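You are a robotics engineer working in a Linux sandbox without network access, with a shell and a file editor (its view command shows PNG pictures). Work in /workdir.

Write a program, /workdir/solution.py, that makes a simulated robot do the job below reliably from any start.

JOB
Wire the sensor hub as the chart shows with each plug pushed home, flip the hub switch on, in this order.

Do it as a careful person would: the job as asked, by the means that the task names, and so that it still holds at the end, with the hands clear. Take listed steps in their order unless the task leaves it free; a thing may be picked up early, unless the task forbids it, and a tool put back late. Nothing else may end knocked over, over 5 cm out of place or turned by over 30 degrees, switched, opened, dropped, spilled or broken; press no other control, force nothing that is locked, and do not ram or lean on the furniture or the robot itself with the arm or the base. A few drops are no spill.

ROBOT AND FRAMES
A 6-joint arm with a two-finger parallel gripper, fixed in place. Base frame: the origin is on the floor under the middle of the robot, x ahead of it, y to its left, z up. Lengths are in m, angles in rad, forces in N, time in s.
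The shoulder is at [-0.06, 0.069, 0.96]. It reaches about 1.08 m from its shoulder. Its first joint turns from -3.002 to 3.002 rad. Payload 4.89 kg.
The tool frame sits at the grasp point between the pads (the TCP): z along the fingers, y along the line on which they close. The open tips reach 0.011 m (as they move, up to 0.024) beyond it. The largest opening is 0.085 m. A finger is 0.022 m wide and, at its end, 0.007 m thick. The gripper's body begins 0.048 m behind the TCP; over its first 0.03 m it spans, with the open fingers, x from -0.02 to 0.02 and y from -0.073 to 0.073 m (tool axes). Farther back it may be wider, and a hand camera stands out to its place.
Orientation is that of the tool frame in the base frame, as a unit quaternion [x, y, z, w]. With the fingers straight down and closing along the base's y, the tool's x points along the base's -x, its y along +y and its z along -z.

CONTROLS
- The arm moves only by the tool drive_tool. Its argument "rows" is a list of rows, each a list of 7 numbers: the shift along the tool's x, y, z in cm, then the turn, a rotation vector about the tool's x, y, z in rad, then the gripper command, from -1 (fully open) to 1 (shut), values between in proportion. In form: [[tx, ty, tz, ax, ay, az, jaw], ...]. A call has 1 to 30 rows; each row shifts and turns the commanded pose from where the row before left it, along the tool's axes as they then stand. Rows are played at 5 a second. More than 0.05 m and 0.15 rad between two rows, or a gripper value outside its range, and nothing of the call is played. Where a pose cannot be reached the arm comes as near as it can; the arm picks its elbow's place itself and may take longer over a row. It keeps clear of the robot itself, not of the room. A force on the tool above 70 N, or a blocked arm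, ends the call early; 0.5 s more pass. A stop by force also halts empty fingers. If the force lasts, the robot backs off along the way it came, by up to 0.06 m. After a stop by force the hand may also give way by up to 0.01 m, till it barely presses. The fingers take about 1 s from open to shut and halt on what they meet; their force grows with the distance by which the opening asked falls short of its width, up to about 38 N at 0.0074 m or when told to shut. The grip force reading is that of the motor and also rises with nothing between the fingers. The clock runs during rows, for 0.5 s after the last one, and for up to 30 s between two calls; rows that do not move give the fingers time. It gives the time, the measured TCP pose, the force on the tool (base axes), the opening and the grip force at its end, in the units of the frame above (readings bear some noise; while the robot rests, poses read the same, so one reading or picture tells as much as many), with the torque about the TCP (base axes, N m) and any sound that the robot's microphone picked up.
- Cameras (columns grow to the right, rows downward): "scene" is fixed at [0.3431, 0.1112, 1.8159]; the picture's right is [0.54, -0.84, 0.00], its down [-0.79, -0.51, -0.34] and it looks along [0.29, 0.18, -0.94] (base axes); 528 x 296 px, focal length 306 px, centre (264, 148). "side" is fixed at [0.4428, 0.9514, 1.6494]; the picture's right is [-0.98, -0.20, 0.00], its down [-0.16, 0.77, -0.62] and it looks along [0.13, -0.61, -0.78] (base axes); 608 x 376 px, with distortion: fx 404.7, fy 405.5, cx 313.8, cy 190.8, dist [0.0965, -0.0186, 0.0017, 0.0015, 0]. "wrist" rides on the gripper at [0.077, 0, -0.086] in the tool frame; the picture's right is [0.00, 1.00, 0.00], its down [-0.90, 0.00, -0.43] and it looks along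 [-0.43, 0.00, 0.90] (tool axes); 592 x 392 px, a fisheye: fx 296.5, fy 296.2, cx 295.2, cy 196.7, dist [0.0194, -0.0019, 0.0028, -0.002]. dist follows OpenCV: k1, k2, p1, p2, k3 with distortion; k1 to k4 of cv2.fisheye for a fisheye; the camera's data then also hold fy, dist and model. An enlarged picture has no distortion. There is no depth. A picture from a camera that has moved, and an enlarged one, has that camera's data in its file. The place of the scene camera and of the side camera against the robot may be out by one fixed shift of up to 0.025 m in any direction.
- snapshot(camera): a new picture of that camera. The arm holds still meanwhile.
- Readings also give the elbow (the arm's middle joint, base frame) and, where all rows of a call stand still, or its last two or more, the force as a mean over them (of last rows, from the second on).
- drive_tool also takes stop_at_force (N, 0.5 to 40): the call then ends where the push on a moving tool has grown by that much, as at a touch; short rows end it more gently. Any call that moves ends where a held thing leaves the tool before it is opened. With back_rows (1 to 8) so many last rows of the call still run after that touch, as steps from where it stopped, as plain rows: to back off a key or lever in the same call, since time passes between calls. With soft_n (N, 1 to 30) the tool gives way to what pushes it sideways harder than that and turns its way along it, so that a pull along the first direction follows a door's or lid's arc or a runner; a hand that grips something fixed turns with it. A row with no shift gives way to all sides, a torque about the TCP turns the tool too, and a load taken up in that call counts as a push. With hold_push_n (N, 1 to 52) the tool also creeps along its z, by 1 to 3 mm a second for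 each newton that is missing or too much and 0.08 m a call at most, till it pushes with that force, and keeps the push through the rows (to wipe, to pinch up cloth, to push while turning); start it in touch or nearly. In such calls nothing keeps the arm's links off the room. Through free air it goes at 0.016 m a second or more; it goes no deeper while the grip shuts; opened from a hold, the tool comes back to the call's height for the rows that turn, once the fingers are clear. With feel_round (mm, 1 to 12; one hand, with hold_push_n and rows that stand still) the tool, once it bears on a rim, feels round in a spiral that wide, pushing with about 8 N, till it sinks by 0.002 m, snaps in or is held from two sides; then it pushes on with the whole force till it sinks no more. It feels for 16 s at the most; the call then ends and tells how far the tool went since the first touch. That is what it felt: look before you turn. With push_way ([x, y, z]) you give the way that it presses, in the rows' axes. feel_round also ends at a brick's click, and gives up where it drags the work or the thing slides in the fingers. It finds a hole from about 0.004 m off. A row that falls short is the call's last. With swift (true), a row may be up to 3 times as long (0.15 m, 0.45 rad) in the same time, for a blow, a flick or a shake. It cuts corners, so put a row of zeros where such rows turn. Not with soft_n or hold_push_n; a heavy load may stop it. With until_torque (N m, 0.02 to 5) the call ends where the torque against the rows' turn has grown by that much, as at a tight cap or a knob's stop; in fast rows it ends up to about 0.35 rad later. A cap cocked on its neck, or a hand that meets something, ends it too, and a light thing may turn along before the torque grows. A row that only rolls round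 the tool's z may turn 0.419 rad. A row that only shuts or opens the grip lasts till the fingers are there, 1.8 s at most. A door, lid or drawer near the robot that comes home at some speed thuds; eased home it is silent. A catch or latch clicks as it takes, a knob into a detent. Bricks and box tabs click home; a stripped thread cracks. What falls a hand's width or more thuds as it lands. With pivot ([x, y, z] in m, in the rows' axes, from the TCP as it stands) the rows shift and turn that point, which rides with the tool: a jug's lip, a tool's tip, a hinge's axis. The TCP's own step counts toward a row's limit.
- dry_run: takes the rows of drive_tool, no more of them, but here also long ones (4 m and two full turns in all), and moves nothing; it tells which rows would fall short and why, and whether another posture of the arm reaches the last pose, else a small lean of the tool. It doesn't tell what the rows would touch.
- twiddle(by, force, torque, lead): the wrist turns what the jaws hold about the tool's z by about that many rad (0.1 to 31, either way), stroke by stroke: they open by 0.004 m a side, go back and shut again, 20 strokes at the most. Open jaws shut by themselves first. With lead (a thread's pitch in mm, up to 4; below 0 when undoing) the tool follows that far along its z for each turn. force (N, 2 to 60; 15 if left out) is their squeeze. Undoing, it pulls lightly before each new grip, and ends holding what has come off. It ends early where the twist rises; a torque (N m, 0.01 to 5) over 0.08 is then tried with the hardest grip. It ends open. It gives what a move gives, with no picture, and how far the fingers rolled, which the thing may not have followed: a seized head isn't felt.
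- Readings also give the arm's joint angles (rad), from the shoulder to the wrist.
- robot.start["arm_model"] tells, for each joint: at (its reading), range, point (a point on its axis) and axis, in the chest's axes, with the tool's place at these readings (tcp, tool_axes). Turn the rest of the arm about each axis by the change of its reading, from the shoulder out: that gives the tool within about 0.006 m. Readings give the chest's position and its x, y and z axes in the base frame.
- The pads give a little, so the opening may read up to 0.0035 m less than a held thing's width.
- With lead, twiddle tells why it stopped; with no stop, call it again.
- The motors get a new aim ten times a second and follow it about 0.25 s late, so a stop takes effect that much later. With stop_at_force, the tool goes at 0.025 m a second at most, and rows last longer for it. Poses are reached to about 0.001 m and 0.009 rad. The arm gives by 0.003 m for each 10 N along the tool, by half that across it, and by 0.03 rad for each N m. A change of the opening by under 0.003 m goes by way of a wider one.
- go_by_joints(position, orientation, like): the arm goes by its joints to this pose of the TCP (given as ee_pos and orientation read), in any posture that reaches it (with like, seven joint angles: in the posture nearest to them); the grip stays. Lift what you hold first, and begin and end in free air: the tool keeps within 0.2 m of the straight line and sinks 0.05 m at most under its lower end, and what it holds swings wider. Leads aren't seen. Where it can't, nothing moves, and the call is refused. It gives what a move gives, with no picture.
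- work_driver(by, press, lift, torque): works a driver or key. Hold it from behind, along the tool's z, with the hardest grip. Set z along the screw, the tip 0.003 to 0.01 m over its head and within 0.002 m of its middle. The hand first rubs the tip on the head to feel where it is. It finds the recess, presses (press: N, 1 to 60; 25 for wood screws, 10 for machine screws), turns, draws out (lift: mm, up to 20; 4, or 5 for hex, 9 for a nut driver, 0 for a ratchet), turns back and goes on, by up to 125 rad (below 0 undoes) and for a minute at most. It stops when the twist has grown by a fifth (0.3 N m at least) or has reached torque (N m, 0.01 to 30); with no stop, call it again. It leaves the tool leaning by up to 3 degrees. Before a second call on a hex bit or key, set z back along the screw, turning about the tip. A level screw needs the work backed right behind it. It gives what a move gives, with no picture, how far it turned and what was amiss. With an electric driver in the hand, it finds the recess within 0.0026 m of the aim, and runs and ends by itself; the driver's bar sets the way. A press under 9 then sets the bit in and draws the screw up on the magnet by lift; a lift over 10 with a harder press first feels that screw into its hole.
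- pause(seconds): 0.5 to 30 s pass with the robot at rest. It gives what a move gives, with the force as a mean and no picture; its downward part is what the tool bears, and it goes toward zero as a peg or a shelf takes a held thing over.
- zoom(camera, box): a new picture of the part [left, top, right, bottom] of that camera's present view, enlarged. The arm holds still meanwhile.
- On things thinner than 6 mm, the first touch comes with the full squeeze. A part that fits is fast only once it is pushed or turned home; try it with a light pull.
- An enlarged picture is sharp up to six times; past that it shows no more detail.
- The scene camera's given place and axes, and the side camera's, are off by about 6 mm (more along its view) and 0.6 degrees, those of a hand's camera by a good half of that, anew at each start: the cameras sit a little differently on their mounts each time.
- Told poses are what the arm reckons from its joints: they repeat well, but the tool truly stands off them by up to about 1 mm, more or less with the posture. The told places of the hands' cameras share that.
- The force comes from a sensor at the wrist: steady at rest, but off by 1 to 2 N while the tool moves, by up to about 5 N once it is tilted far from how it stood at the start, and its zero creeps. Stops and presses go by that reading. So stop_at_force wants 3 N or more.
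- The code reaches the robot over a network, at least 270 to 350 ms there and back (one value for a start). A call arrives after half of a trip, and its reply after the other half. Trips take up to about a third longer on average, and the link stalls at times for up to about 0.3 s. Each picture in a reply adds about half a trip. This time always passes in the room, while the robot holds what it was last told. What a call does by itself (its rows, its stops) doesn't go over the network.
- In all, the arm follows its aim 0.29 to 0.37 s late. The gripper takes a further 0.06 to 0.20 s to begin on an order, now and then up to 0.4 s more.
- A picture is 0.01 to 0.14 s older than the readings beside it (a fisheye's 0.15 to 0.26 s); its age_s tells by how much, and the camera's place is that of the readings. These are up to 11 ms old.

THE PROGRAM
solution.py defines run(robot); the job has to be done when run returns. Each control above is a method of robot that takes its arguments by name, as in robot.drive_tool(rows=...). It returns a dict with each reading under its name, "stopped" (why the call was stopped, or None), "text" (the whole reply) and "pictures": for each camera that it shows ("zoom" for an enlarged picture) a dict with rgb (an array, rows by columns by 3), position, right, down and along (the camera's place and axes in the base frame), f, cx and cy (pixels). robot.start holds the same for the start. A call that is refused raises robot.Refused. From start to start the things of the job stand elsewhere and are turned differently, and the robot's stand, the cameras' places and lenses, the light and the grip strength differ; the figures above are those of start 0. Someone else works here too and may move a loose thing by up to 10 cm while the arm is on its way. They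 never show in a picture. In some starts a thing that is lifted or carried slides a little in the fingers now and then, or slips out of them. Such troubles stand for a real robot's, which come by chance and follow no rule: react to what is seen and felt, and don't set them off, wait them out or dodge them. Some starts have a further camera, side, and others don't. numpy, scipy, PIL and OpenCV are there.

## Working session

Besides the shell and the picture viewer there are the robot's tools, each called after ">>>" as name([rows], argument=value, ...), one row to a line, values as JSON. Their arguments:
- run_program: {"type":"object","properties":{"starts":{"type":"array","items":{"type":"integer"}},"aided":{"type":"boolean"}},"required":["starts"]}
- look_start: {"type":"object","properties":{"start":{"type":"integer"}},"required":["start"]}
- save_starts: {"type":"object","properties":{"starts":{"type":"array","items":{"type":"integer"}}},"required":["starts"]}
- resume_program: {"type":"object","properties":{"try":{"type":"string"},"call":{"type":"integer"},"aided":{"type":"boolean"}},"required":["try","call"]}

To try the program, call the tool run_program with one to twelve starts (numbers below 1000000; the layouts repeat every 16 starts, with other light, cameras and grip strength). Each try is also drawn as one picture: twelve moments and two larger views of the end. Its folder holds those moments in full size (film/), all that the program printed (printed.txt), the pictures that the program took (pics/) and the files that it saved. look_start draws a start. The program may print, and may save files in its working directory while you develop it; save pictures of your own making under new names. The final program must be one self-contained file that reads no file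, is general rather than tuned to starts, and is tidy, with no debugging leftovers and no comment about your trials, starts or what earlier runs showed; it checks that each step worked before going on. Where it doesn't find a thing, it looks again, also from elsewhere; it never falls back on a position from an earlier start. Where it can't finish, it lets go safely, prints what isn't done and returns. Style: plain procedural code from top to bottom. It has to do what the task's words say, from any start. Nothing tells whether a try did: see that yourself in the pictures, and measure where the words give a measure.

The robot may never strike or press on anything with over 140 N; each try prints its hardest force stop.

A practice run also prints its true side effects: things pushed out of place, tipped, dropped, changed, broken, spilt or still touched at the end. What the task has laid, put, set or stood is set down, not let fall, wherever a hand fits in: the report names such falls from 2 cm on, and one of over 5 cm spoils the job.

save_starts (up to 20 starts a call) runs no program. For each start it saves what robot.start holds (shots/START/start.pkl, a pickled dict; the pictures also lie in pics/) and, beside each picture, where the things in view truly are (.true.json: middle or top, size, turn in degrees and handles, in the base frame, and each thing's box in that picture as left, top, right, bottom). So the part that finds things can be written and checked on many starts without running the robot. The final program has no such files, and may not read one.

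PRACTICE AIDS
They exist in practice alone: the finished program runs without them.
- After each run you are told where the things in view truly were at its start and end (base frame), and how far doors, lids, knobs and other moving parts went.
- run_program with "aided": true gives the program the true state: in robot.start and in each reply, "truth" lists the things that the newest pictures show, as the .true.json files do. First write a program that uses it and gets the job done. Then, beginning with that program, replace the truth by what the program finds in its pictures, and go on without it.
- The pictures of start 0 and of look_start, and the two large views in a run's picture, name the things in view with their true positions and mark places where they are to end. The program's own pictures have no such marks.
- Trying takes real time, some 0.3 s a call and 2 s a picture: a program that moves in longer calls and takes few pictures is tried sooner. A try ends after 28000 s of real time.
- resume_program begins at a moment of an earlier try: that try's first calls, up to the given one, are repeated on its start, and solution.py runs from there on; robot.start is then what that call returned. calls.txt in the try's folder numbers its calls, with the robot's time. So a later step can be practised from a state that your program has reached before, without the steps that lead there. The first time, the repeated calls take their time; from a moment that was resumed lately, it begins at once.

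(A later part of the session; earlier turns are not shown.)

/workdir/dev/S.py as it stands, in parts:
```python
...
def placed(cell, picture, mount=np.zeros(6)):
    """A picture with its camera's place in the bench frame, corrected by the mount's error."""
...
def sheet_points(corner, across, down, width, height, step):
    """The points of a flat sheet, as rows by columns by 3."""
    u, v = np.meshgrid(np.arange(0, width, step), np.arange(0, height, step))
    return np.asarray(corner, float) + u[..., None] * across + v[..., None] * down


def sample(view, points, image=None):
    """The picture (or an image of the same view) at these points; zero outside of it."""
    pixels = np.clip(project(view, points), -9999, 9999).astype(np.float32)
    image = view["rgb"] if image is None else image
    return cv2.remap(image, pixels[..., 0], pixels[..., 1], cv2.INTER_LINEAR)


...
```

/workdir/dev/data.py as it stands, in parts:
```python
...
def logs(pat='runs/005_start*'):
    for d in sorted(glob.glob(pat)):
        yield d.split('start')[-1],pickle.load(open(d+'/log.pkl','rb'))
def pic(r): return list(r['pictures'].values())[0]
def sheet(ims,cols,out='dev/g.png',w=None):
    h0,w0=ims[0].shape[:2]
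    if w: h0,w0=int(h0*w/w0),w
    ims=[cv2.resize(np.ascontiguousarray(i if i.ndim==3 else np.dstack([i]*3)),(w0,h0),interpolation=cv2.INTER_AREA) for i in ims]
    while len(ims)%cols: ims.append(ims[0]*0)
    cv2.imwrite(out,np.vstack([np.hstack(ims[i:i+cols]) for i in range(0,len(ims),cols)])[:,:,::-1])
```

View /workdir/dev/g.png

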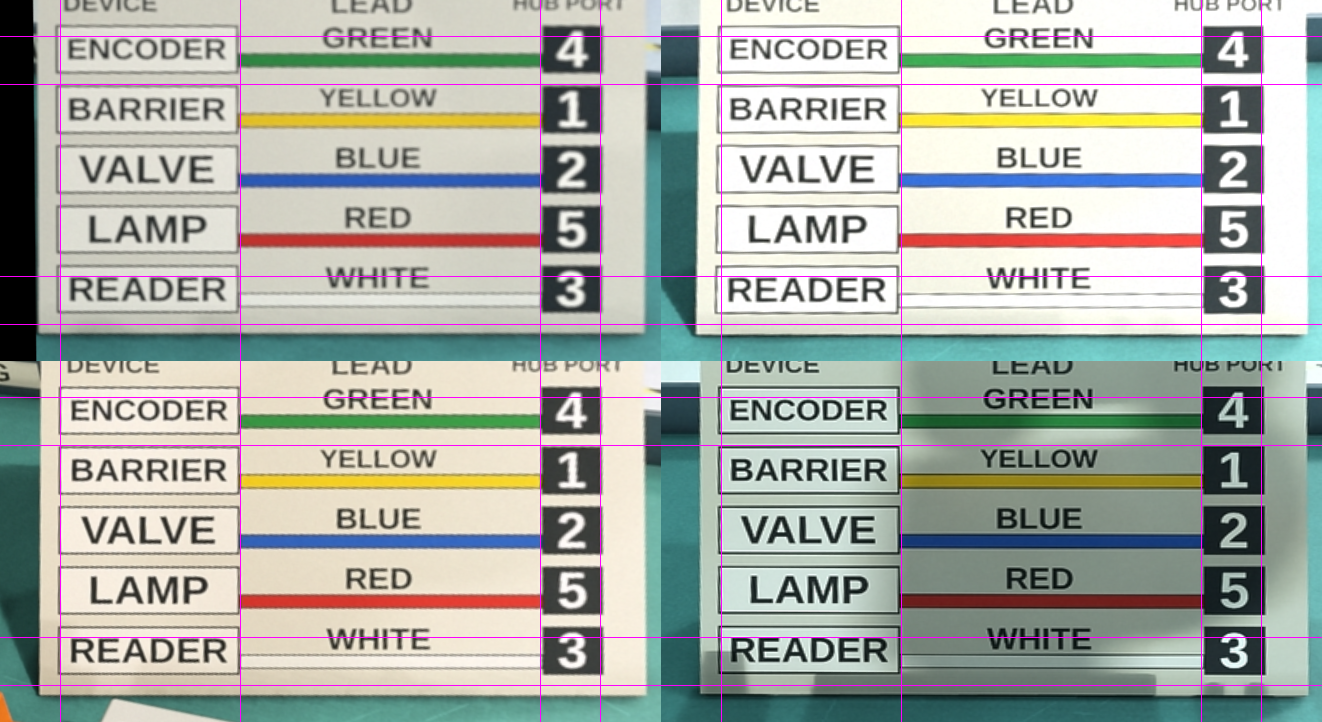

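```bash
cd /workdir; ls; ls dev dev/parts runs; cat dev/parts/p0.py dev/parts/p1.py
```

```text
dev
pics
runs
shots
solution.py
start0
dev:
S.py
base.py
cam.py
data.py
g.png
g2.png
g3.png
grid.py
ma.png
mb.png
mont.py
parts
t1.py
t2.py
t3.py
t4.py
t5.py
t6.py
t7.py
tr.py
vs.py

dev/parts:
dbg_collect.py
p0.py
p1.py
p2.py

runs:
002_start0
003_start0
004_start0
005_start16
005_start17
005_start18
005_start19
005_start20
005_start21
005_start22
005_start23
005_start24
005_start25
005_start26
005_start27
006_start28
006_start29
006_start30
006_start31
006_start34
006_start36
"""Wire the sensor hub as its chart shows, then turn the hub's switch on.

All places are in the bench frame: x points into the sockets and is zero on their faces, y runs
to the left along the row of sockets, z is the height over the bench top. Until the sockets are
measured, that frame is a rough guess.
"""
import cv2
import numpy as np
from scipy import ndimage
from scipy.optimize import least_squares, linear_sum_assignment
from scipy.spatial.transform import Rotation

# The equipment (m).
ROUGH_BENCH_HEIGHT = 0.74
SOCKET_HEIGHT, SOCKET_RADIUS, SOCKET_COUNT = 0.040, 0.0045, 10
BOX_HEIGHT, BOX_DEPTH = 0.072, 0.085
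KNOB_SETBACK, KNOB_HEIGHT = 0.050, 0.094
BODY_HALF_LENGTH, BODY_HALF_WIDTH, PLUG_HALF_LENGTH = 0.015, 0.0075, 0.027
CABLE_RADIUS, LEAD_LENGTH = 0.002, 0.45
COLOURS = ("red", "yellow", "green", "blue", "white")

# The hand (m, tool frame).
CAMERA_IN_TOOL = np.array([0.077, 0.0, -0.086])
FULL_OPENING = 0.085
TIP_REACH = 0.0235
SHUT = 0.0
TRAVEL_HEIGHT = 0.14

# Parts of the hand camera's picture to enlarge (pixels).
WIDE_BOX = (100, 20, 492, 260)
ROW_BOX = (125, 50, 467, 245)
CHART_BOX = (115, 30, 477, 250)

X, Y, Z = np.eye(3)
TOOL_DOWN = np.diag([-1.0, 1.0, -1.0])


class Trouble(Exception):
    """A step of the job can't be done."""


# ---------------------------------------------------------------- geometry and pictures

def turn(axis, degrees):
    return Rotation.from_rotvec(np.radians(degrees) * np.asarray(axis, float)).as_matrix()


def hand_axes(yaw=0.0, tilt=0.0):
    """Tool axes with the fingers down, the camera looking towards yaw, raised by tilt."""
    return turn(Z, yaw) @ turn(Y, -tilt) @ TOOL_DOWN


def heading(degrees):
    return np.array([np.cos(np.radians(degrees)), np.sin(np.radians(degrees)), 0.0])


def wrapped(degrees, middle=0.0):
    return (degrees - middle + 180.0) % 360.0 - 180.0 + middle


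def placed(cell, picture, mount=np.zeros(6)):
    """A picture with its camera's place in the bench frame, corrected by the mount's error."""
    u, _, vt = np.linalg.svd(np.array([picture["right"], picture["down"], picture["along"]]))
    axes = u @ vt @ cell["axes"]
    position = (np.array(picture["position"]) - cell["origin"]) @ cell["axes"]
    return {"raw": picture, "rgb": np.ascontiguousarray(picture["rgb"]), "f": picture["f"],
            "centre": np.array([picture["cx"], picture["cy"]]),
            "position": position + mount[:3] @ axes,
            "axes": Rotation.from_rotvec(mount[3:]).as_matrix().T @ axes}


def project(view, points):
    local = (np.asarray(points) - view["position"]) @ view["axes"].T
    return view["centre"] + view["f"] * local[..., :2] / np.maximum(local[..., 2:], 1e-6)


def sight_line(view, pixel):
    flat = (np.asarray(pixel, float) - view["centre"]) / view["f"]
    line = np.concatenate([flat, np.ones_like(flat[..., :1])], -1) @ view["axes"]
    return line / np.linalg.norm(line, axis=-1, keepdims=True)


def slide_to(view, point, axis, level):
    """Where the line of sight through a point meets the plane point[axis] = level."""
    line = point - view["position"]
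    reach = (level - view["position"][axis]) / line[..., axis]
    return view["position"] + line * reach[..., None]


def sheet_points(corner, across, down, width, height, step):
    """The points of a flat sheet, as rows by columns by 3."""
    u, v = np.meshgrid(np.arange(0, width, step), np.arange(0, height, step))
    return np.asarray(corner, float) + u[..., None] * across + v[..., None] * down


def sample(view, points, image=None):
    """The picture (or an image of the same view) at these points; zero outside of it."""
    pixels = np.clip(project(view, points), -9999, 9999).astype(np.float32)
    image = view["rgb"] if image is None else image
    return cv2.remap(image, pixels[..., 0], pixels[..., 1], cv2.INTER_LINEAR)


def disc(radius):
    size = 2 * int(round(radius)) + 1
    return cv2.getStructuringElement(cv2.MORPH_ELLIPSE, (size, size))


def opened(mask, radius):
    return cv2.morphologyEx(mask.astype(np.uint8), cv2.MORPH_OPEN, disc(radius)) > 0


def blobs(mask, least):
    """The connected parts of a mask with at least that many pixels, largest first."""
    labels, _ = ndimage.label(mask)
    sizes = np.bincount(labels.ravel())[1:]
    return [labels == k + 1 for k in np.argsort(-sizes) if sizes[k] >= least]


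def chroma(rgb):
    """Logarithms of red over green and of blue over green: they hardly change in a shadow."""
    logs = np.log(rgb.astype(np.float32) + 6)
    return logs[..., 0] - logs[..., 1], logs[..., 2] - logs[..., 1]


def is_bench(rgb):
    red, blue = chroma(rgb)
    return (red < -0.25) & (np.abs(blue) < 0.2) & (rgb[..., 1] > 25)


def hues(rgb):
    """Masks of the four strong colours."""
    red, blue = chroma(rgb)
    lit = rgb.max(-1) > 25
    return {"red": lit & (red > 0.45) & (blue > -0.5),
            "yellow": lit & (red > -0.2) & (red < 0.45) & (blue < -0.33),
            "green": lit & (red <= -0.2) & (blue < -0.24),
            "blue": lit & (red < 0) & (blue > 0.32)}


# ---------------------------------------------------------------- the arm

def tool_pose(cell):
    reading = cell["reading"]
    position = (np.array(reading["ee_pos"]) - cell["origin"]) @ cell["axes"]
    return position, cell["axes"].T @ Rotation.from_quat(reading["orientation"]).as_matrix()


def tool_yaw(cell):
    """The hand's yaw, counted on through full turns as the wrist's joint counts them."""
    side = tool_pose(cell)[1][:, 1]
    joints = cell["reading"]["joint angles"]
    rough = np.degrees(joints[0] - joints[-1] - np.arctan2(cell["axes"][1, 0], cell["axes"][0, 0]))
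    return wrapped(np.degrees(np.arctan2(-side[0], side[1])), rough)


def jaw_command(opening):
    return float(np.clip(1 - 2 * opening / FULL_OPENING, -1, 1))


def drive(cell, rows, **options):
    """Plays rows (shifts in m) at the present opening. Tells whether they all ran."""
    jaw = jaw_command(cell["opening"])
    rows = [[*map(float, 100 * np.array(row[:3])), *map(float, row[3:]), jaw] for row in rows]
    for first in range(0, len(rows), 30):
        cell["reading"] = cell["robot"].drive_tool(rows=rows[first:first + 30], **options)
        cell["heard"] += [line for line in cell["reading"]["text"].splitlines() if "heard" in line]
        if cell["reading"]["stopped"]:
            return False
    return True


def rest(cell, rows=2):
    drive(cell, [np.zeros(6)] * rows)


def set_opening(cell, opening):
    cell["opening"] = opening
    rest(cell, 1)


def rows_through(cell, poses, step):
    rows = []
    position, axes = tool_pose(cell)
    for goal, goal_axes in poses:
        shift, twist = np.asarray(goal) - position, Rotation.from_matrix(axes.T @ goal_axes).as_rotvec()
        count = int(max(np.linalg.norm(shift) / step, np.linalg.norm(twist) / 0.13)) + 1
        for _ in range(count):
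            rows.append([*(shift @ axes / count), *(twist / count)])
            axes = axes @ Rotation.from_rotvec(twist / count).as_matrix()
        position = np.asarray(goal)
    return rows


def move(cell, *poses, step=0.04, **options):
    """Goes straight from pose to pose and settles. Tells whether nothing stopped it."""
    done = drive(cell, rows_through(cell, poses, step) + [np.zeros(6)] * 2, **options)
    if not done:
        rest(cell)
    return done


def shift_by(cell, shift, rows=1, **options):
    """Shifts the commanded pose, whatever the tool presses on."""
    return drive(cell, [[*(np.asarray(shift) @ tool_pose(cell)[1] / rows), 0, 0, 0]] * rows, **options)


def look(cell, box):
    return placed(cell, cell["robot"].zoom(camera="wrist", box=list(box))["pictures"]["zoom"],
                  cell["mount"])


def look_from(cell, place, yaw, tilt, box):
    """Opens the hand wide, takes its camera to a place and gets an enlarged picture."""
    axes = hand_axes(yaw, tilt)
    cell["opening"] = FULL_OPENING
    travel(cell, np.asarray(place, float) - axes @ CAMERA_IN_TOOL, yaw, axes)
    return look(cell, box)


def travel(cell, goal, yaw, axes):
    """Rises clear of the equipment, crosses over and turns, and comes down to the goal."""
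    here, here_axes = tool_pose(cell)
    start_yaw = tool_yaw(cell)
    poses = []
    if here[2] < TRAVEL_HEIGHT:
        here = np.array([here[0], here[1], TRAVEL_HEIGHT])
        poses.append((here, here_axes))
    above = np.array([goal[0], goal[1], max(goal[2], TRAVEL_HEIGHT)])
    if abs(yaw - start_yaw) > 120:
        poses += [(here + part * (above - here), hand_axes(start_yaw + part * (yaw - start_yaw)))
                  for part in (1 / 3, 2 / 3)]
    poses.append((above, axes))
    if goal[2] < above[2]:
        poses.append((goal, axes))
    move(cell, *poses)
```

```bash
cd /workdir; cat dev/parts/p2.py; cat dev/parts/dbg_collect.py; cat dev/t5.py; cat dev/data.py
```

```text
# ---------------------------------------------------------------- the sockets

def rebase(cell, origin, yaw):
    """Moves the bench frame to a point and heading given in it."""
    cell["origin"] = cell["origin"] + cell["axes"] @ origin
    cell["axes"] = cell["axes"] @ turn(Z, yaw)


def knob_and_row(view):
    """The red knob's place and the heading of the row, which has an orange device on either side."""
    step = 0.002
    corner = view["position"] * [1, 1, 0] + [-0.1, -0.7, KNOB_HEIGHT - 0.008]
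    points = sheet_points(corner, X, Y, 0.8, 1.4, step)
    red, blue = chroma(sample(view, points))
    knobs = blobs(opened((red > 0.6) & (blue > -0.45), 0.009 / step), 80)
    orange = blobs(opened((red > 0.15) & (blue < -0.6), 0.010 / step), 150)
    if len(orange) < 2:
        return None
    right, left = sorted((points[part].mean(0) for part in orange[:2]), key=lambda p: p[1])
    yaw = np.degrees(np.arctan2(right[0] - left[0], left[1] - right[1]))
    for knob in (points[part].mean(0) for part in knobs):
        if abs((knob - left) @ heading(yaw)) < 0.04 and right[1] < knob[1] < left[1]:
            return knob, yaw
    return None


def find_row(cell):
    """Sets the bench frame roughly, with the switch's knob at y = 0."""
    scene = placed(cell, cell["robot"].start["pictures"]["scene"])
    points = sheet_points([0.0, -1.2, 0.0], X, Y, 1.6, 2.4, 0.01)
    bench = opened(is_bench(sample(scene, points)), 3)
    middle = points[bench].mean(0) if bench.any() else np.array([0.8, 0.0, 0.0])
    for back, aside in ((0.30, 0.05), (0.22, 0.2), (0.22, -0.15), (0.40, 0.05), (0.15, 0.05)):
        found = knob_and_row(look_from(cell, middle + [-back, aside, 0.52], 0, 10, WIDE_BOX))
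        if found:
            knob, yaw = found
            rebase(cell, knob * [1, 1, 0] - KNOB_SETBACK * heading(yaw), yaw)
            return
    raise Trouble("the hub was not found")


def holes_seen(view):
    """Lines of sight to the dark round holes in the faces of the row."""
    step, half = 0.0004, 17
    corner = [0.0, view["position"][1] + 0.3, SOCKET_HEIGHT + 0.028]
    points = sheet_points(corner, -Y, -Z, 0.6, 0.056, step)
    grey = sample(view, points).max(-1).astype(np.float32)
    inside = cv2.erode((grey > 0).astype(np.uint8), disc(half)) > 0
    radius = np.hypot(*np.mgrid[-half:half + 1, -half:half + 1]) * step
    pattern = np.clip((radius - SOCKET_RADIUS) / step / 2, -0.5, 0.5).astype(np.float32)
    padded = cv2.copyMakeBorder(np.log(grey + 5), *[half] * 4, cv2.BORDER_REPLICATE)
    match = cv2.matchTemplate(padded, pattern, cv2.TM_CCOEFF_NORMED) * inside
    lines = []
    for row, column in np.argwhere((match > 0.82) & (match == ndimage.maximum_filter(match, 41))):
        near = np.s_[max(row - 4, 0):row + 5, max(column - 4, 0):column + 5]
        weights = np.maximum(match[near] - 0.9 * match[row, column], 0)
        middle = np.average(points[near].reshape(-1, 3), 0, weights.ravel())
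        lines.append(sight_line(view, project(view, middle)))
    return lines


def fit_sockets(views):
    """Fits the row of sockets and the hand camera's mounting error to the holes in these views.

    Gives (mount, a point on the row, its yaw, each socket's y from there), or None.
    """
    seen = [(view, line, slide_to(view, view["position"] + line, 2, SOCKET_HEIGHT))
            for view in views for line in holes_seen(view)]
    if len(seen) < 2 * SOCKET_COUNT:
        return None
    places = np.array([place for _, _, place in seen])
    trials = [(x, slope) for x in np.arange(-0.04, 0.04, 0.002) for slope in np.arange(-0.1, 0.1, 0.01)]
    off = min((np.abs(places[:, 0] - x - slope * places[:, 1]) for x, slope in trials),
              key=lambda off: np.minimum(off, 0.012).sum())
    seen = sorted((s for s, d in zip(seen, off) if d < 0.012), key=lambda s: s[2][1])
    gaps = np.flatnonzero(np.diff([place[1] for _, _, place in seen]) > 0.015) + 1
    groups = np.split(np.arange(len(seen)), gaps)
    if len(groups) > SOCKET_COUNT:
        groups = [group for group in groups if len(group) > 1]
    if len(groups) != SOCKET_COUNT:
        return None
    members = [(k, *seen[i]) for k, group in enumerate(groups) for i in group]

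    def misses(values):
        shift, twist = values[:3], Rotation.from_rotvec(values[3:6]).as_matrix()
        out = [shift / 0.01, values[3:6] / 0.02]
        for k, view, line, _ in members:
            hole = [values[6] + values[7] * values[9 + k], values[9 + k], values[8]]
            eye = view["position"] + shift @ view["axes"]
            out.append(np.cross(hole - eye, twist @ view["axes"] @ line @ view["axes"]) / 0.001)
        return np.concatenate(out)

    first = [0] * 8 + [SOCKET_HEIGHT] + [seen[group[0]][2][1] for group in groups]
    fit = least_squares(misses, first, x_scale=0.001, loss="soft_l1", f_scale=0.5)
    if np.median(np.abs(fit.fun)) > 0.5:
        return None
    x, slope, height = fit.x[6:9]
    return (fit.x[:6], np.array([x, 0.0, height - SOCKET_HEIGHT]), -np.degrees(np.arctan(slope)),
            fit.x[9:] * np.hypot(1, slope))


def label_above(view, y):
    """What is printed over a socket, dark on light, 4 pixels to the millimetre."""
    points = sheet_points([0.0, y + 0.028, BOX_HEIGHT + 0.002], -Y, -Z, 0.056, 0.026, 0.00025)
    return cv2.cvtColor(sample(view, points), cv2.COLOR_RGB2GRAY)


def measure_sockets(cell):
    """Fixes the bench frame and the camera's mount. Gives each socket's y and its label."""
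    pictures = []
    for aside in (0.0, 0.04, -0.04):
        for y, yaw in ((-0.19, 0), (-0.02, -35), (-0.02, 0), (0.11, 0), (0.10, 35), (0.26, 0)):
            place, tilt = ([-0.16, y + aside, 0.21], 20) if yaw else ([-0.20, y + aside, 0.17], 42)
            pictures.append(look_from(cell, place, yaw, tilt, ROW_BOX)["raw"])
        fit = fit_sockets([placed(cell, picture) for picture in pictures])
        if fit:
            cell["mount"], origin, yaw, sockets = fit
            rebase(cell, origin, yaw)
            views = [placed(cell, picture, cell["mount"]) for picture in pictures]
            level = [view for view in views if abs(view["axes"][2, 1]) < 0.2]
            labels = [label_above(min(level, key=lambda v: abs(v["position"][1] - y)), y) for y in sockets]
            return sockets, labels
    raise Trouble("the sockets were not found")


# ---------------------------------------------------------------- the chart

def colour_bars(rgb):
    """The chart's coloured bars from the top down, each as (colour, left end, right end)."""
    bars = []
    for colour, mask in hues(rgb).items():
        for part in blobs(opened(mask, 1), 300):
            pixels = np.argwhere(part)[:, ::-1].astype(float)
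            middle = pixels.mean(0)
            spreads, ways = np.linalg.eigh(np.cov(pixels.T))
            way = ways[:, 1] * np.sign(ways[0, 1])
            if spreads[1] > 60 * spreads[0] and way[0] > 0.8:
                left, right = np.percentile((pixels - middle) @ way, [0.5, 99.5])
                bars.append((colour, middle + left * way, middle + right * way))
                break
    return sorted(bars, key=lambda bar: bar[1][1])


def chart_field(grey, to_picture, row, left, right, size):
    """A field of the chart, straightened. Its sides count in bar lengths from the bars' left end."""
    u, v = np.meshgrid(np.linspace(left, right, size[0]), np.linspace(row - 0.4, row + 0.4, size[1]))
    pixels = cv2.perspectiveTransform(np.dstack([u, v]), to_picture).astype(np.float32)
    return cv2.remap(grey, pixels[..., 0], pixels[..., 1], cv2.INTER_LINEAR)


def trimmed(field):
    """Dark print on a light field, cut to the print's own extent."""
    ink = field < (np.percentile(field, 3) + np.percentile(field, 80)) / 2
    rim = np.ones_like(ink)
    rim[2:-2, 2:-2] = False
    rows, columns = np.nonzero(ink & ~ndimage.binary_propagation(ink & rim, mask=ink))
    if len(rows) < 50:
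        return field
    return field[max(rows.min() - 3, 0):rows.max() + 4, max(columns.min() - 3, 0):columns.max() + 4]


def chart_rows(rgb):
    """The chart's rows as (lead's colour, picture of the device's name, picture of the port's number).

    The white bar doesn't stand out from the paper: its row is the one that completes the column of
    dark number fields.
    """
    bars = colour_bars(rgb)
    if len(bars) != len(COLOURS) - 1:
        return None
    grey = cv2.cvtColor(rgb, cv2.COLOR_RGB2GRAY)
    ends = np.array([end for _, *both in bars for end in both])
    for white in range(len(COLOURS)):
        grid = np.array([(side, row) for row in range(len(COLOURS)) if row != white for side in (0, 1)], float)
        to_picture, _ = cv2.findHomography(grid, ends)
        if to_picture is None or np.abs(cv2.perspectiveTransform(grid[None], to_picture) - ends).max() > 3:
            continue
        names = [chart_field(grey, to_picture, row, -0.60, 0.0, (240, 80)) for row in range(len(COLOURS))]
        numbers = [chart_field(grey, to_picture, row, 1.0, 1.21, (80, 80)) for row in range(len(COLOURS))]
        if all(np.median(number) < 0.6 * np.median(name) for name, number in zip(names, numbers)):
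            colours = [bar[0] for bar in bars]
            colours.insert(white, "white")
            return [(colour, trimmed(name), trimmed(255 - number))
                    for colour, name, number in zip(colours, names, numbers)]
    return None


def likeness(label, print_, widths, heights):
    """How well a piece of the chart's print matches a label, at the best of these sizes (pixels)."""
    label = cv2.GaussianBlur(label, (0, 0), 1.5)
    sizes = [(width, height) for width in widths for height in heights]
    patterns = (cv2.GaussianBlur(cv2.resize(print_, size, interpolation=cv2.INTER_AREA), (0, 0), 1.5)
                for size in sizes)
    return max(cv2.matchTemplate(label, pattern, cv2.TM_CCOEFF_NORMED).max() for pattern in patterns)


def pair_up(rows, sockets, labels):
    """Matches the chart's print with the labels. Gives each colour's two sockets, or None."""
    scores = []
    for _, name, number in rows:
        scores.append([likeness(label, name, range(150, 216, 5), range(26, 54, 4)) for label in labels])
        scores.append([likeness(label, number, range(38, 62, 4), range(58, 78, 4)) for label in labels])
    scores = np.array(scores)
    _, chosen = linear_sum_assignment(-scores)
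    pair_up.scores = scores, chosen
    if scores[np.arange(len(chosen)), chosen].min() < 0.7:
        return None
    return {row[0]: sorted(sockets[chosen[2 * k:2 * k + 2]]) for k, row in enumerate(rows)}


def read_chart(cell, sockets, labels):
    for back, aside in ((0.12, 0.0), (0.12, 0.09), (0.12, -0.09), (0.22, 0.0), (0.06, 0.04), (0.06, -0.04)):
        view = look_from(cell, [-back, np.median(sockets) + aside, 0.42], 0, 42, CHART_BOX)
        rows = chart_rows(view["rgb"][::-1, ::-1].copy())
        wiring = rows and pair_up(rows, sockets, labels)
        if wiring:
            return wiring
    raise Trouble("the chart could not be read")


def run(robot):
    import pickle
    cell = {"robot": robot, "reading": robot.start, "opening": FULL_OPENING, "heard": [], "mount": np.zeros(6),
            "origin": np.array([0, 0, ROUGH_BENCH_HEIGHT]), "axes": np.eye(3)}
    log = {"pics": []}
    global look
    look0 = look
    def look(cell, box):
        r = cell["robot"].zoom(camera="wrist", box=list(box))
        log["pics"].append((r["pictures"]["zoom"], r.get("truth"), dict(origin=cell["origin"], axes=cell["axes"], mount=cell["mount"])))
        return placed(cell, r["pictures"]["zoom"], cell["mount"])
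    try:
        find_row(cell); log["rough"] = cell["origin"], cell["axes"]
        sockets, labels = measure_sockets(cell); log["fine"] = cell["origin"], cell["axes"], cell["mount"], sockets, labels
        log["wiring"] = read_chart(cell, sockets, labels)
    except Trouble as e:
        print(e)
    for y in (0.33, 0.03, -0.27):
        look_from(cell, [-0.20, y, 0.36], 0, -10, (100, 0, 492, 260))
    pickle.dump(log, open("log.pkl", "wb"))
import sys; sys.path.insert(0,'dev')
from data import *
import S
np.set_printoptions(precision=4,suppress=True,linewidth=200)
ims=[]
def test(rgb,so,lab,show):
    rows=S.chart_rows(rgb[::-1,::-1].copy())
    if rows:
        w=S.pair_up(rows,so,lab); sc,c=S.pair_up.scores
        own=sc[np.arange(10),c]; o=sc.copy(); o[np.arange(10),c]=0
        print('     ',[r[0][0] for r in rows],c,own.min().round(2),(own-o.max(1)).min().round(2),bool(w))
        if show: ims.extend([x for r in rows for x in r[1:]])
    else: print('      none',len(S.colour_bars(rgb[::-1,::-1].copy())))
for s,l in logs('runs/006_start*'):
    o,A,m,so,lab=l['fine']; print(s)
    for i,p in enumerate([p for p in l['pics'] if abs(p[0]['position'][2]-1.16)<.01]): test(p[0]['rgb'],so,lab,i==0)
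for s,l in logs():
    print(s,end=''); test(pic(l['chartz'])['rgb'],so,lab,0)
sheet(ims+lab,10,'dev/g.png',130)
import pickle,glob,numpy as np,cv2
def logs(pat='runs/005_start*'):
    for d in sorted(glob.glob(pat)):
        yield d.split('start')[-1],pickle.load(open(d+'/log.pkl','rb'))
def pic(r): return list(r['pictures'].values())[0]
def sheet(ims,cols,out='dev/g.png',w=None):
    h0,w0=ims[0].shape[:2]
    if w: h0,w0=int(h0*w/w0),w
    ims=[cv2.resize(np.ascontiguousarray(i if i.ndim==3 else np.dstack([i]*3)),(w0,h0),interpolation=cv2.INTER_AREA) for i in ims]
    while len(ims)%cols: ims.append(ims[0]*0)
    cv2.imwrite(out,np.vstack([np.hstack(ims[i:i+cols]) for i in range(0,len(ims),cols)])[:,:,::-1])
```

```bash
cd /workdir; python3 - <<'E'
import re
s=open('dev/parts/p2.py').read()
s=s.replace("np.linspace(row - 0.4, row + 0.4, size[1])","np.linspace(row - 0.52, row + 0.16, size[1])")
s=s.replace("row, -0.60, 0.0, (240, 80)","row, -0.595, -0.02, (240, 80)").replace("row, 1.0, 1.21, (80, 80)","row, 1.02, 1.19, (80, 80)")
open('dev/parts/p2.py','w').write(s)
E
cat dev/parts/p0.py dev/parts/p1.py dev/parts/p2.py > dev/S.py; time python3 dev/t5.py
```

```text
28
      ['g', 'y', 'b', 'r', 'w'] [9 4 8 7 2 6 1 3 0 5] 0.86 0.21 True
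      ['g', 'y', 'b', 'r', 'w'] [9 4 8 7 2 6 1 3 0 5] 0.89 0.21 True
      none 4
      none 4
      ['g', 'y', 'b', 'r', 'w'] [9 4 8 7 2 6 1 3 0 5] 0.86 0.22 True
      none 4
29
      ['g', 'y', 'b', 'r', 'w'] [9 4 8 7 2 6 1 3 0 5] 0.95 0.23 True
      ['g', 'y', 'b', 'r', 'w'] [9 4 8 7 2 6 1 3 0 5] 0.95 0.25 True
30
      ['g', 'y', 'b', 'r', 'w'] [9 4 8 7 2 6 1 3 0 5] 0.91 0.25 True
31
      ['g', 'y', 'b', 'r', 'w'] [9 4 8 7 2 6 1 3 0 5] 0.92 0.27 True
      ['g', 'y', 'b', 'r', 'w'] [9 4 8 7 2 6 1 3 0 5] 0.85 0.26 True
34
      ['g', 'y', 'b', 'r', 'w'] [9 4 8 7 2 6 1 3 0 5] 0.93 0.23 True
      ['g', 'y', 'b', 'r', 'w'] [9 4 8 7 2 6 1 3 0 5] 0.93 0.25 True
36
      ['g', 'y', 'b', 'r', 'w'] [9 4 8 7 2 6 1 3 0 5] 0.93 0.22 True
      ['g', 'y', 'b', 'r', 'w'] [9 4 8 7 2 6 1 3 0 5] 0.96 0.23 True
      ['g', 'y', 'b', 'r', 'w'] [9 4 8 7 2 6 1 3 0 5] 0.94 0.24 True
      none 4
      ['g', 'y', 'b', 'r', 'w'] [9 4 8 7 2 6 1 3 0 5] 0.95 0.24 True
16      ['g', 'y', 'b', 'r', 'w'] [9 4 8 7 2 6 1 3 0 5] 0.93 0.25 True
17      none 4
18      ['g', 'y', 'b', 'r', 'w'] [9 4 8 7 2 6 1 3 0 5] 0.94 0.25 True
19      ['g', 'y', 'b', 'r', 'w'] [9 4 8 7 2 6 1 3 0 5] 0.34 -0.11 False
20      ['g', 'y', 'b', 'r', 'w'] [9 4 8 7 2 6 1 3 0 5] 0.93 0.27 True
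21      ['g', 'y', 'b', 'r', 'w'] [9 4 8 7 2 6 1 3 0 5] 0.79 0.25 True
22      ['g', 'y', 'b', 'r', 'w'] [9 4 8 7 2 6 1 3 0 5] 0.96 0.24 True
23      ['g', 'y', 'b', 'r', 'w'] [9 4 8 7 2 6 1 3 0 5] 0.86 0.26 True
24      ['g', 'y', 'b', 'r', 'w'] [9 4 8 7 2 6 1 3 0 5] 0.93 0.25 True
25      ['g', 'y', 'b', 'r', 'w'] [9 4 8 7 2 6 1 3 0 5] 0.94 0.26 True
26      ['g', 'y', 'b', 'r', 'w'] [9 4 8 7 2 6 1 3 0 5] 0.93 0.27 True
27      ['g', 'y', 'b', 'r', 'w'] [9 4 8 7 2 6 1 3 0 5] 0.93 0.21 True
real	2m7.293s
user	1m51.722s
sys	0m28.536s
```

View /workdir/dev/g.png

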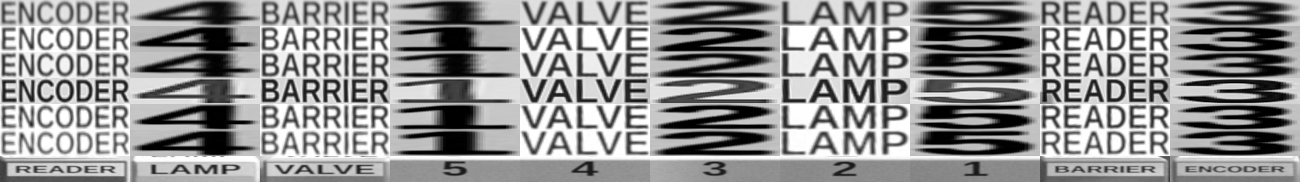

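```bash
cd /workdir
cat > dev/t8.py <<'E'
import sys; sys.path.insert(0,'dev')
from data import *
import S
ims=[]
for s,l in logs('runs/006_start*'):
    o,A,m,so,lab=l['fine']
    cell={'origin':o,'axes':A}
    pts=S.sheet_points([0.10,0.55,0.005],-S.Y,-S.X,1.0,0.45,0.00125)
    out=np.zeros(pts.shape,np.uint8); best=np.full(pts.shape[:2],9.)
    for p,t,f in l['pics'][-3:]:
        v=S.placed(cell,p,m); im=S.sample(v,pts)
        d=np.linalg.norm(pts[...,:2]-v['position'][:2],axis=-1)+9*(im.max(-1)==0)
        out[d<best]=im[d<best]; best=np.minimum(best,d)
    ims.append(out)
sheet(ims,2)
print([ (t['name'],t.get('middle')) for t in l['pics'][-2][1]] if isinstance(l['pics'][-2][1],list) else l['pics'][-2][1])
E
python3 dev/t8.py | cut -c1-1500
```

```text
[('green lead', None), ('green plug', None), ('green plug', None), ('yellow lead', None), ('yellow plug', None), ('yellow plug', None), ('blue lead', None), ('blue plug', None), ('blue plug', None), ('red lead', None), ('red plug', None), ('red plug', None), ('white lead', None), ('white plug', None), ('white plug', None), ('hub switch', None)]
```

View /workdir/dev/g.png

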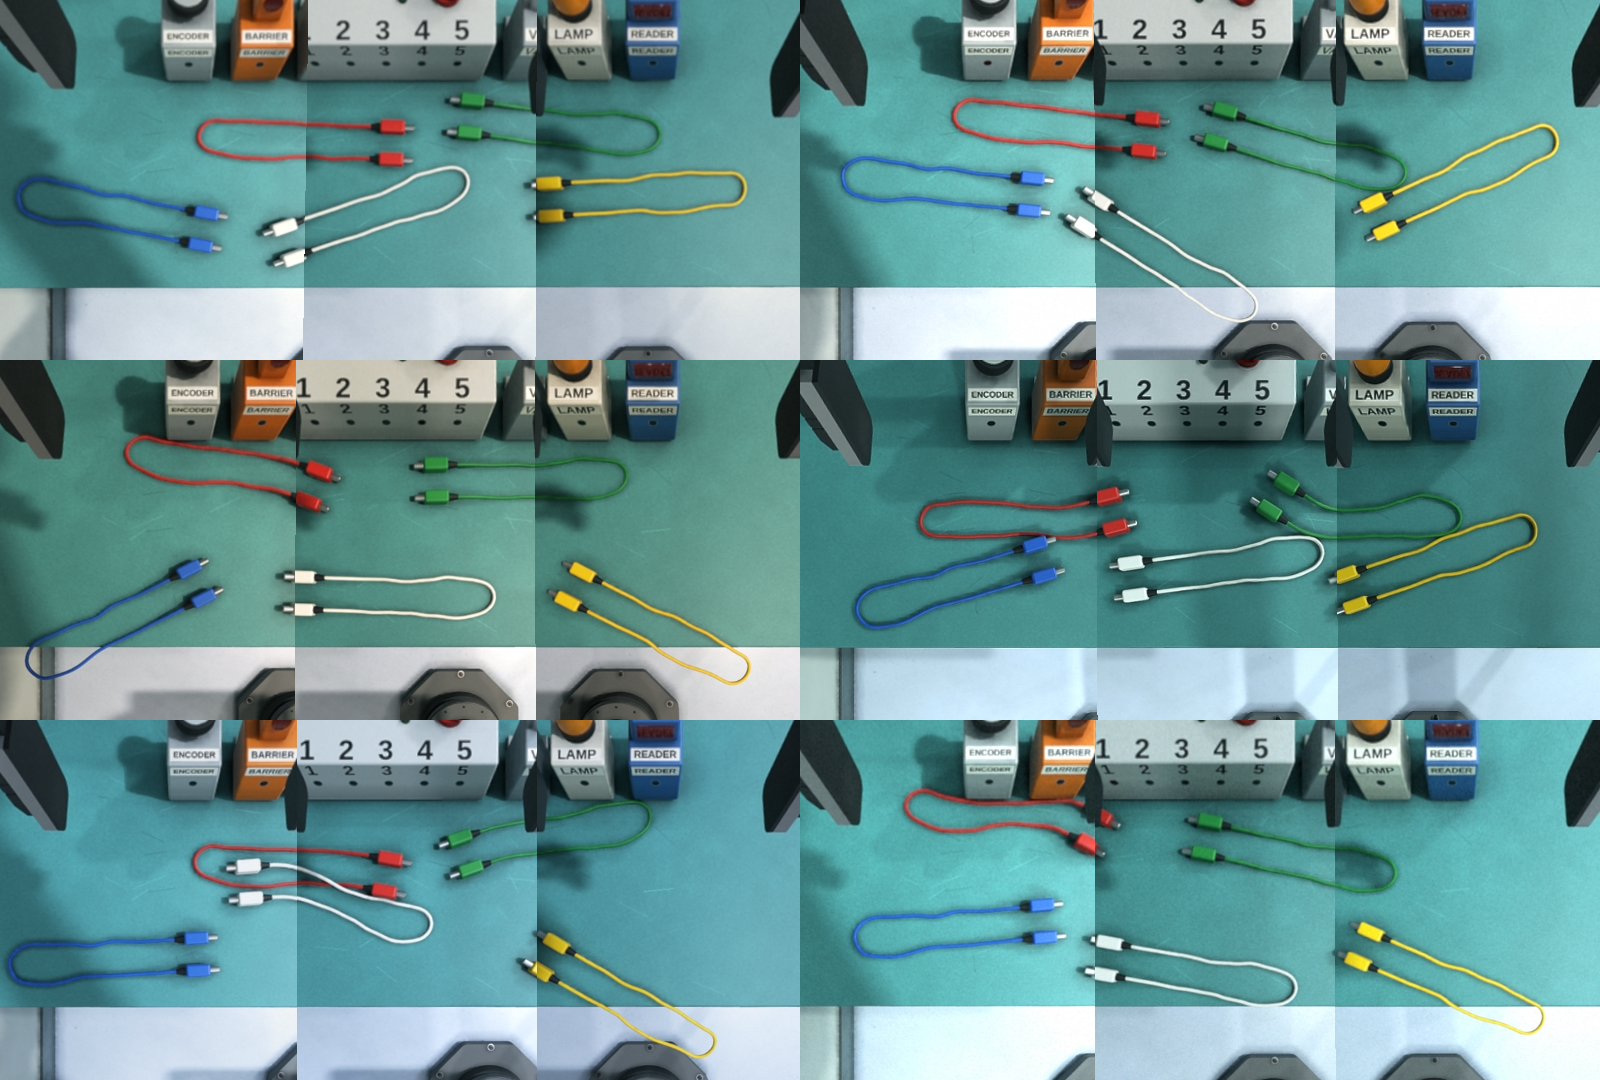

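```bash
cd /workdir; cat dev/grid.py | head -20; python3 dev/grid.py dev/g.png 4 0.66 r runs/003_start0/pics/027_zoom.png runs/003_start0/pics/035_zoom.png runs/003_start0/pics/042_zoom.png runs/003_start0/pics/060_zoom.png; cat > dev/t9.py <<'E'
import sys; sys.path.insert(0,'dev')
from data import *
ims=[]
for s,l in list(logs())[:3]:
    for c in ("red","yellow","green","blue","white"):
        ims.append(pic(l['nearz'+c])['rgb'][::-1,::-1])
sheet(ims,5,'dev/g2.png',310)
print(l['nearzred'].keys()); print(l['nearzred']['truth'][:3]); p=pic(l['nearzred']); print({k:v for k,v in p.items() if k!='rgb'})
E
python3 dev/t9.py
```

```text
import cv2,sys,numpy as np
# usage: grid.py out cols scale [r] files...
out=sys.argv[1];cols=int(sys.argv[2]);sc=float(sys.argv[3]);fs=sys.argv[4:]
rot=False
if fs[0]=='r': rot=True;fs=fs[1:]
ims=[]
for f in fs:
    im=cv2.imread(f)
    if rot: im=im[::-1,::-1].copy()
    if ims: im=cv2.resize(im,ims[0].shape[1::-1],interpolation=cv2.INTER_CUBIC)
    else: im=cv2.resize(im,None,fx=sc,fy=sc,interpolation=cv2.INTER_CUBIC)
    cv2.putText(im,f.split('/')[-1][:-4],(5,18),0,0.55,(255,0,255),2)
    ims.append(im)
while len(ims)%cols: ims.append(ims[0]*0)
cv2.imwrite(out,np.vstack([np.hstack(ims[i:i+cols]) for i in range(0,len(ims),cols)]))
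dict_keys(['stopped', 'text', '1.91 times; it has an f, cx and cy of its own', 'truth', 'pictures', 'pose'])
[{'name': 'green lead', 'centre': [0.702, 0.077, 0.743], 'corners': [[0.736, -0.015, 0.742], [0.699, 0.192, 0.747], [0.661, 0.179, 0.747], [0.705, -0.018, 0.742]], 'top_z': 0.747}, {'name': 'green plug', 'centre': [0.653, 0.202, 0.747], 'size': [0.015, 0.015, 0.054], 'yaw': 111.0, 'tilt': 90, 'foot_top_z': [0.74, 0.755]}, {'name': 'green plug', 'centre': [0.69, 0.216, 0.747], 'size': [0.015, 0.015, 0.054], 'yaw': 107.0, 'tilt': 90, 'foot_top_z': [0.74, 0.755]}]
{'position': array([0.621 , 0.3045, 0.9786]), 'right': array([0.0034, 1.    , 0.0027]), 'down': array([ 0.9549, -0.004 ,  0.2967]), 'along': array([ 0.2967,  0.0015, -0.9549]), 'f': 566.0, 'cx': 293.7, 'cy': 461.0, 'age_s': 0.168}
```

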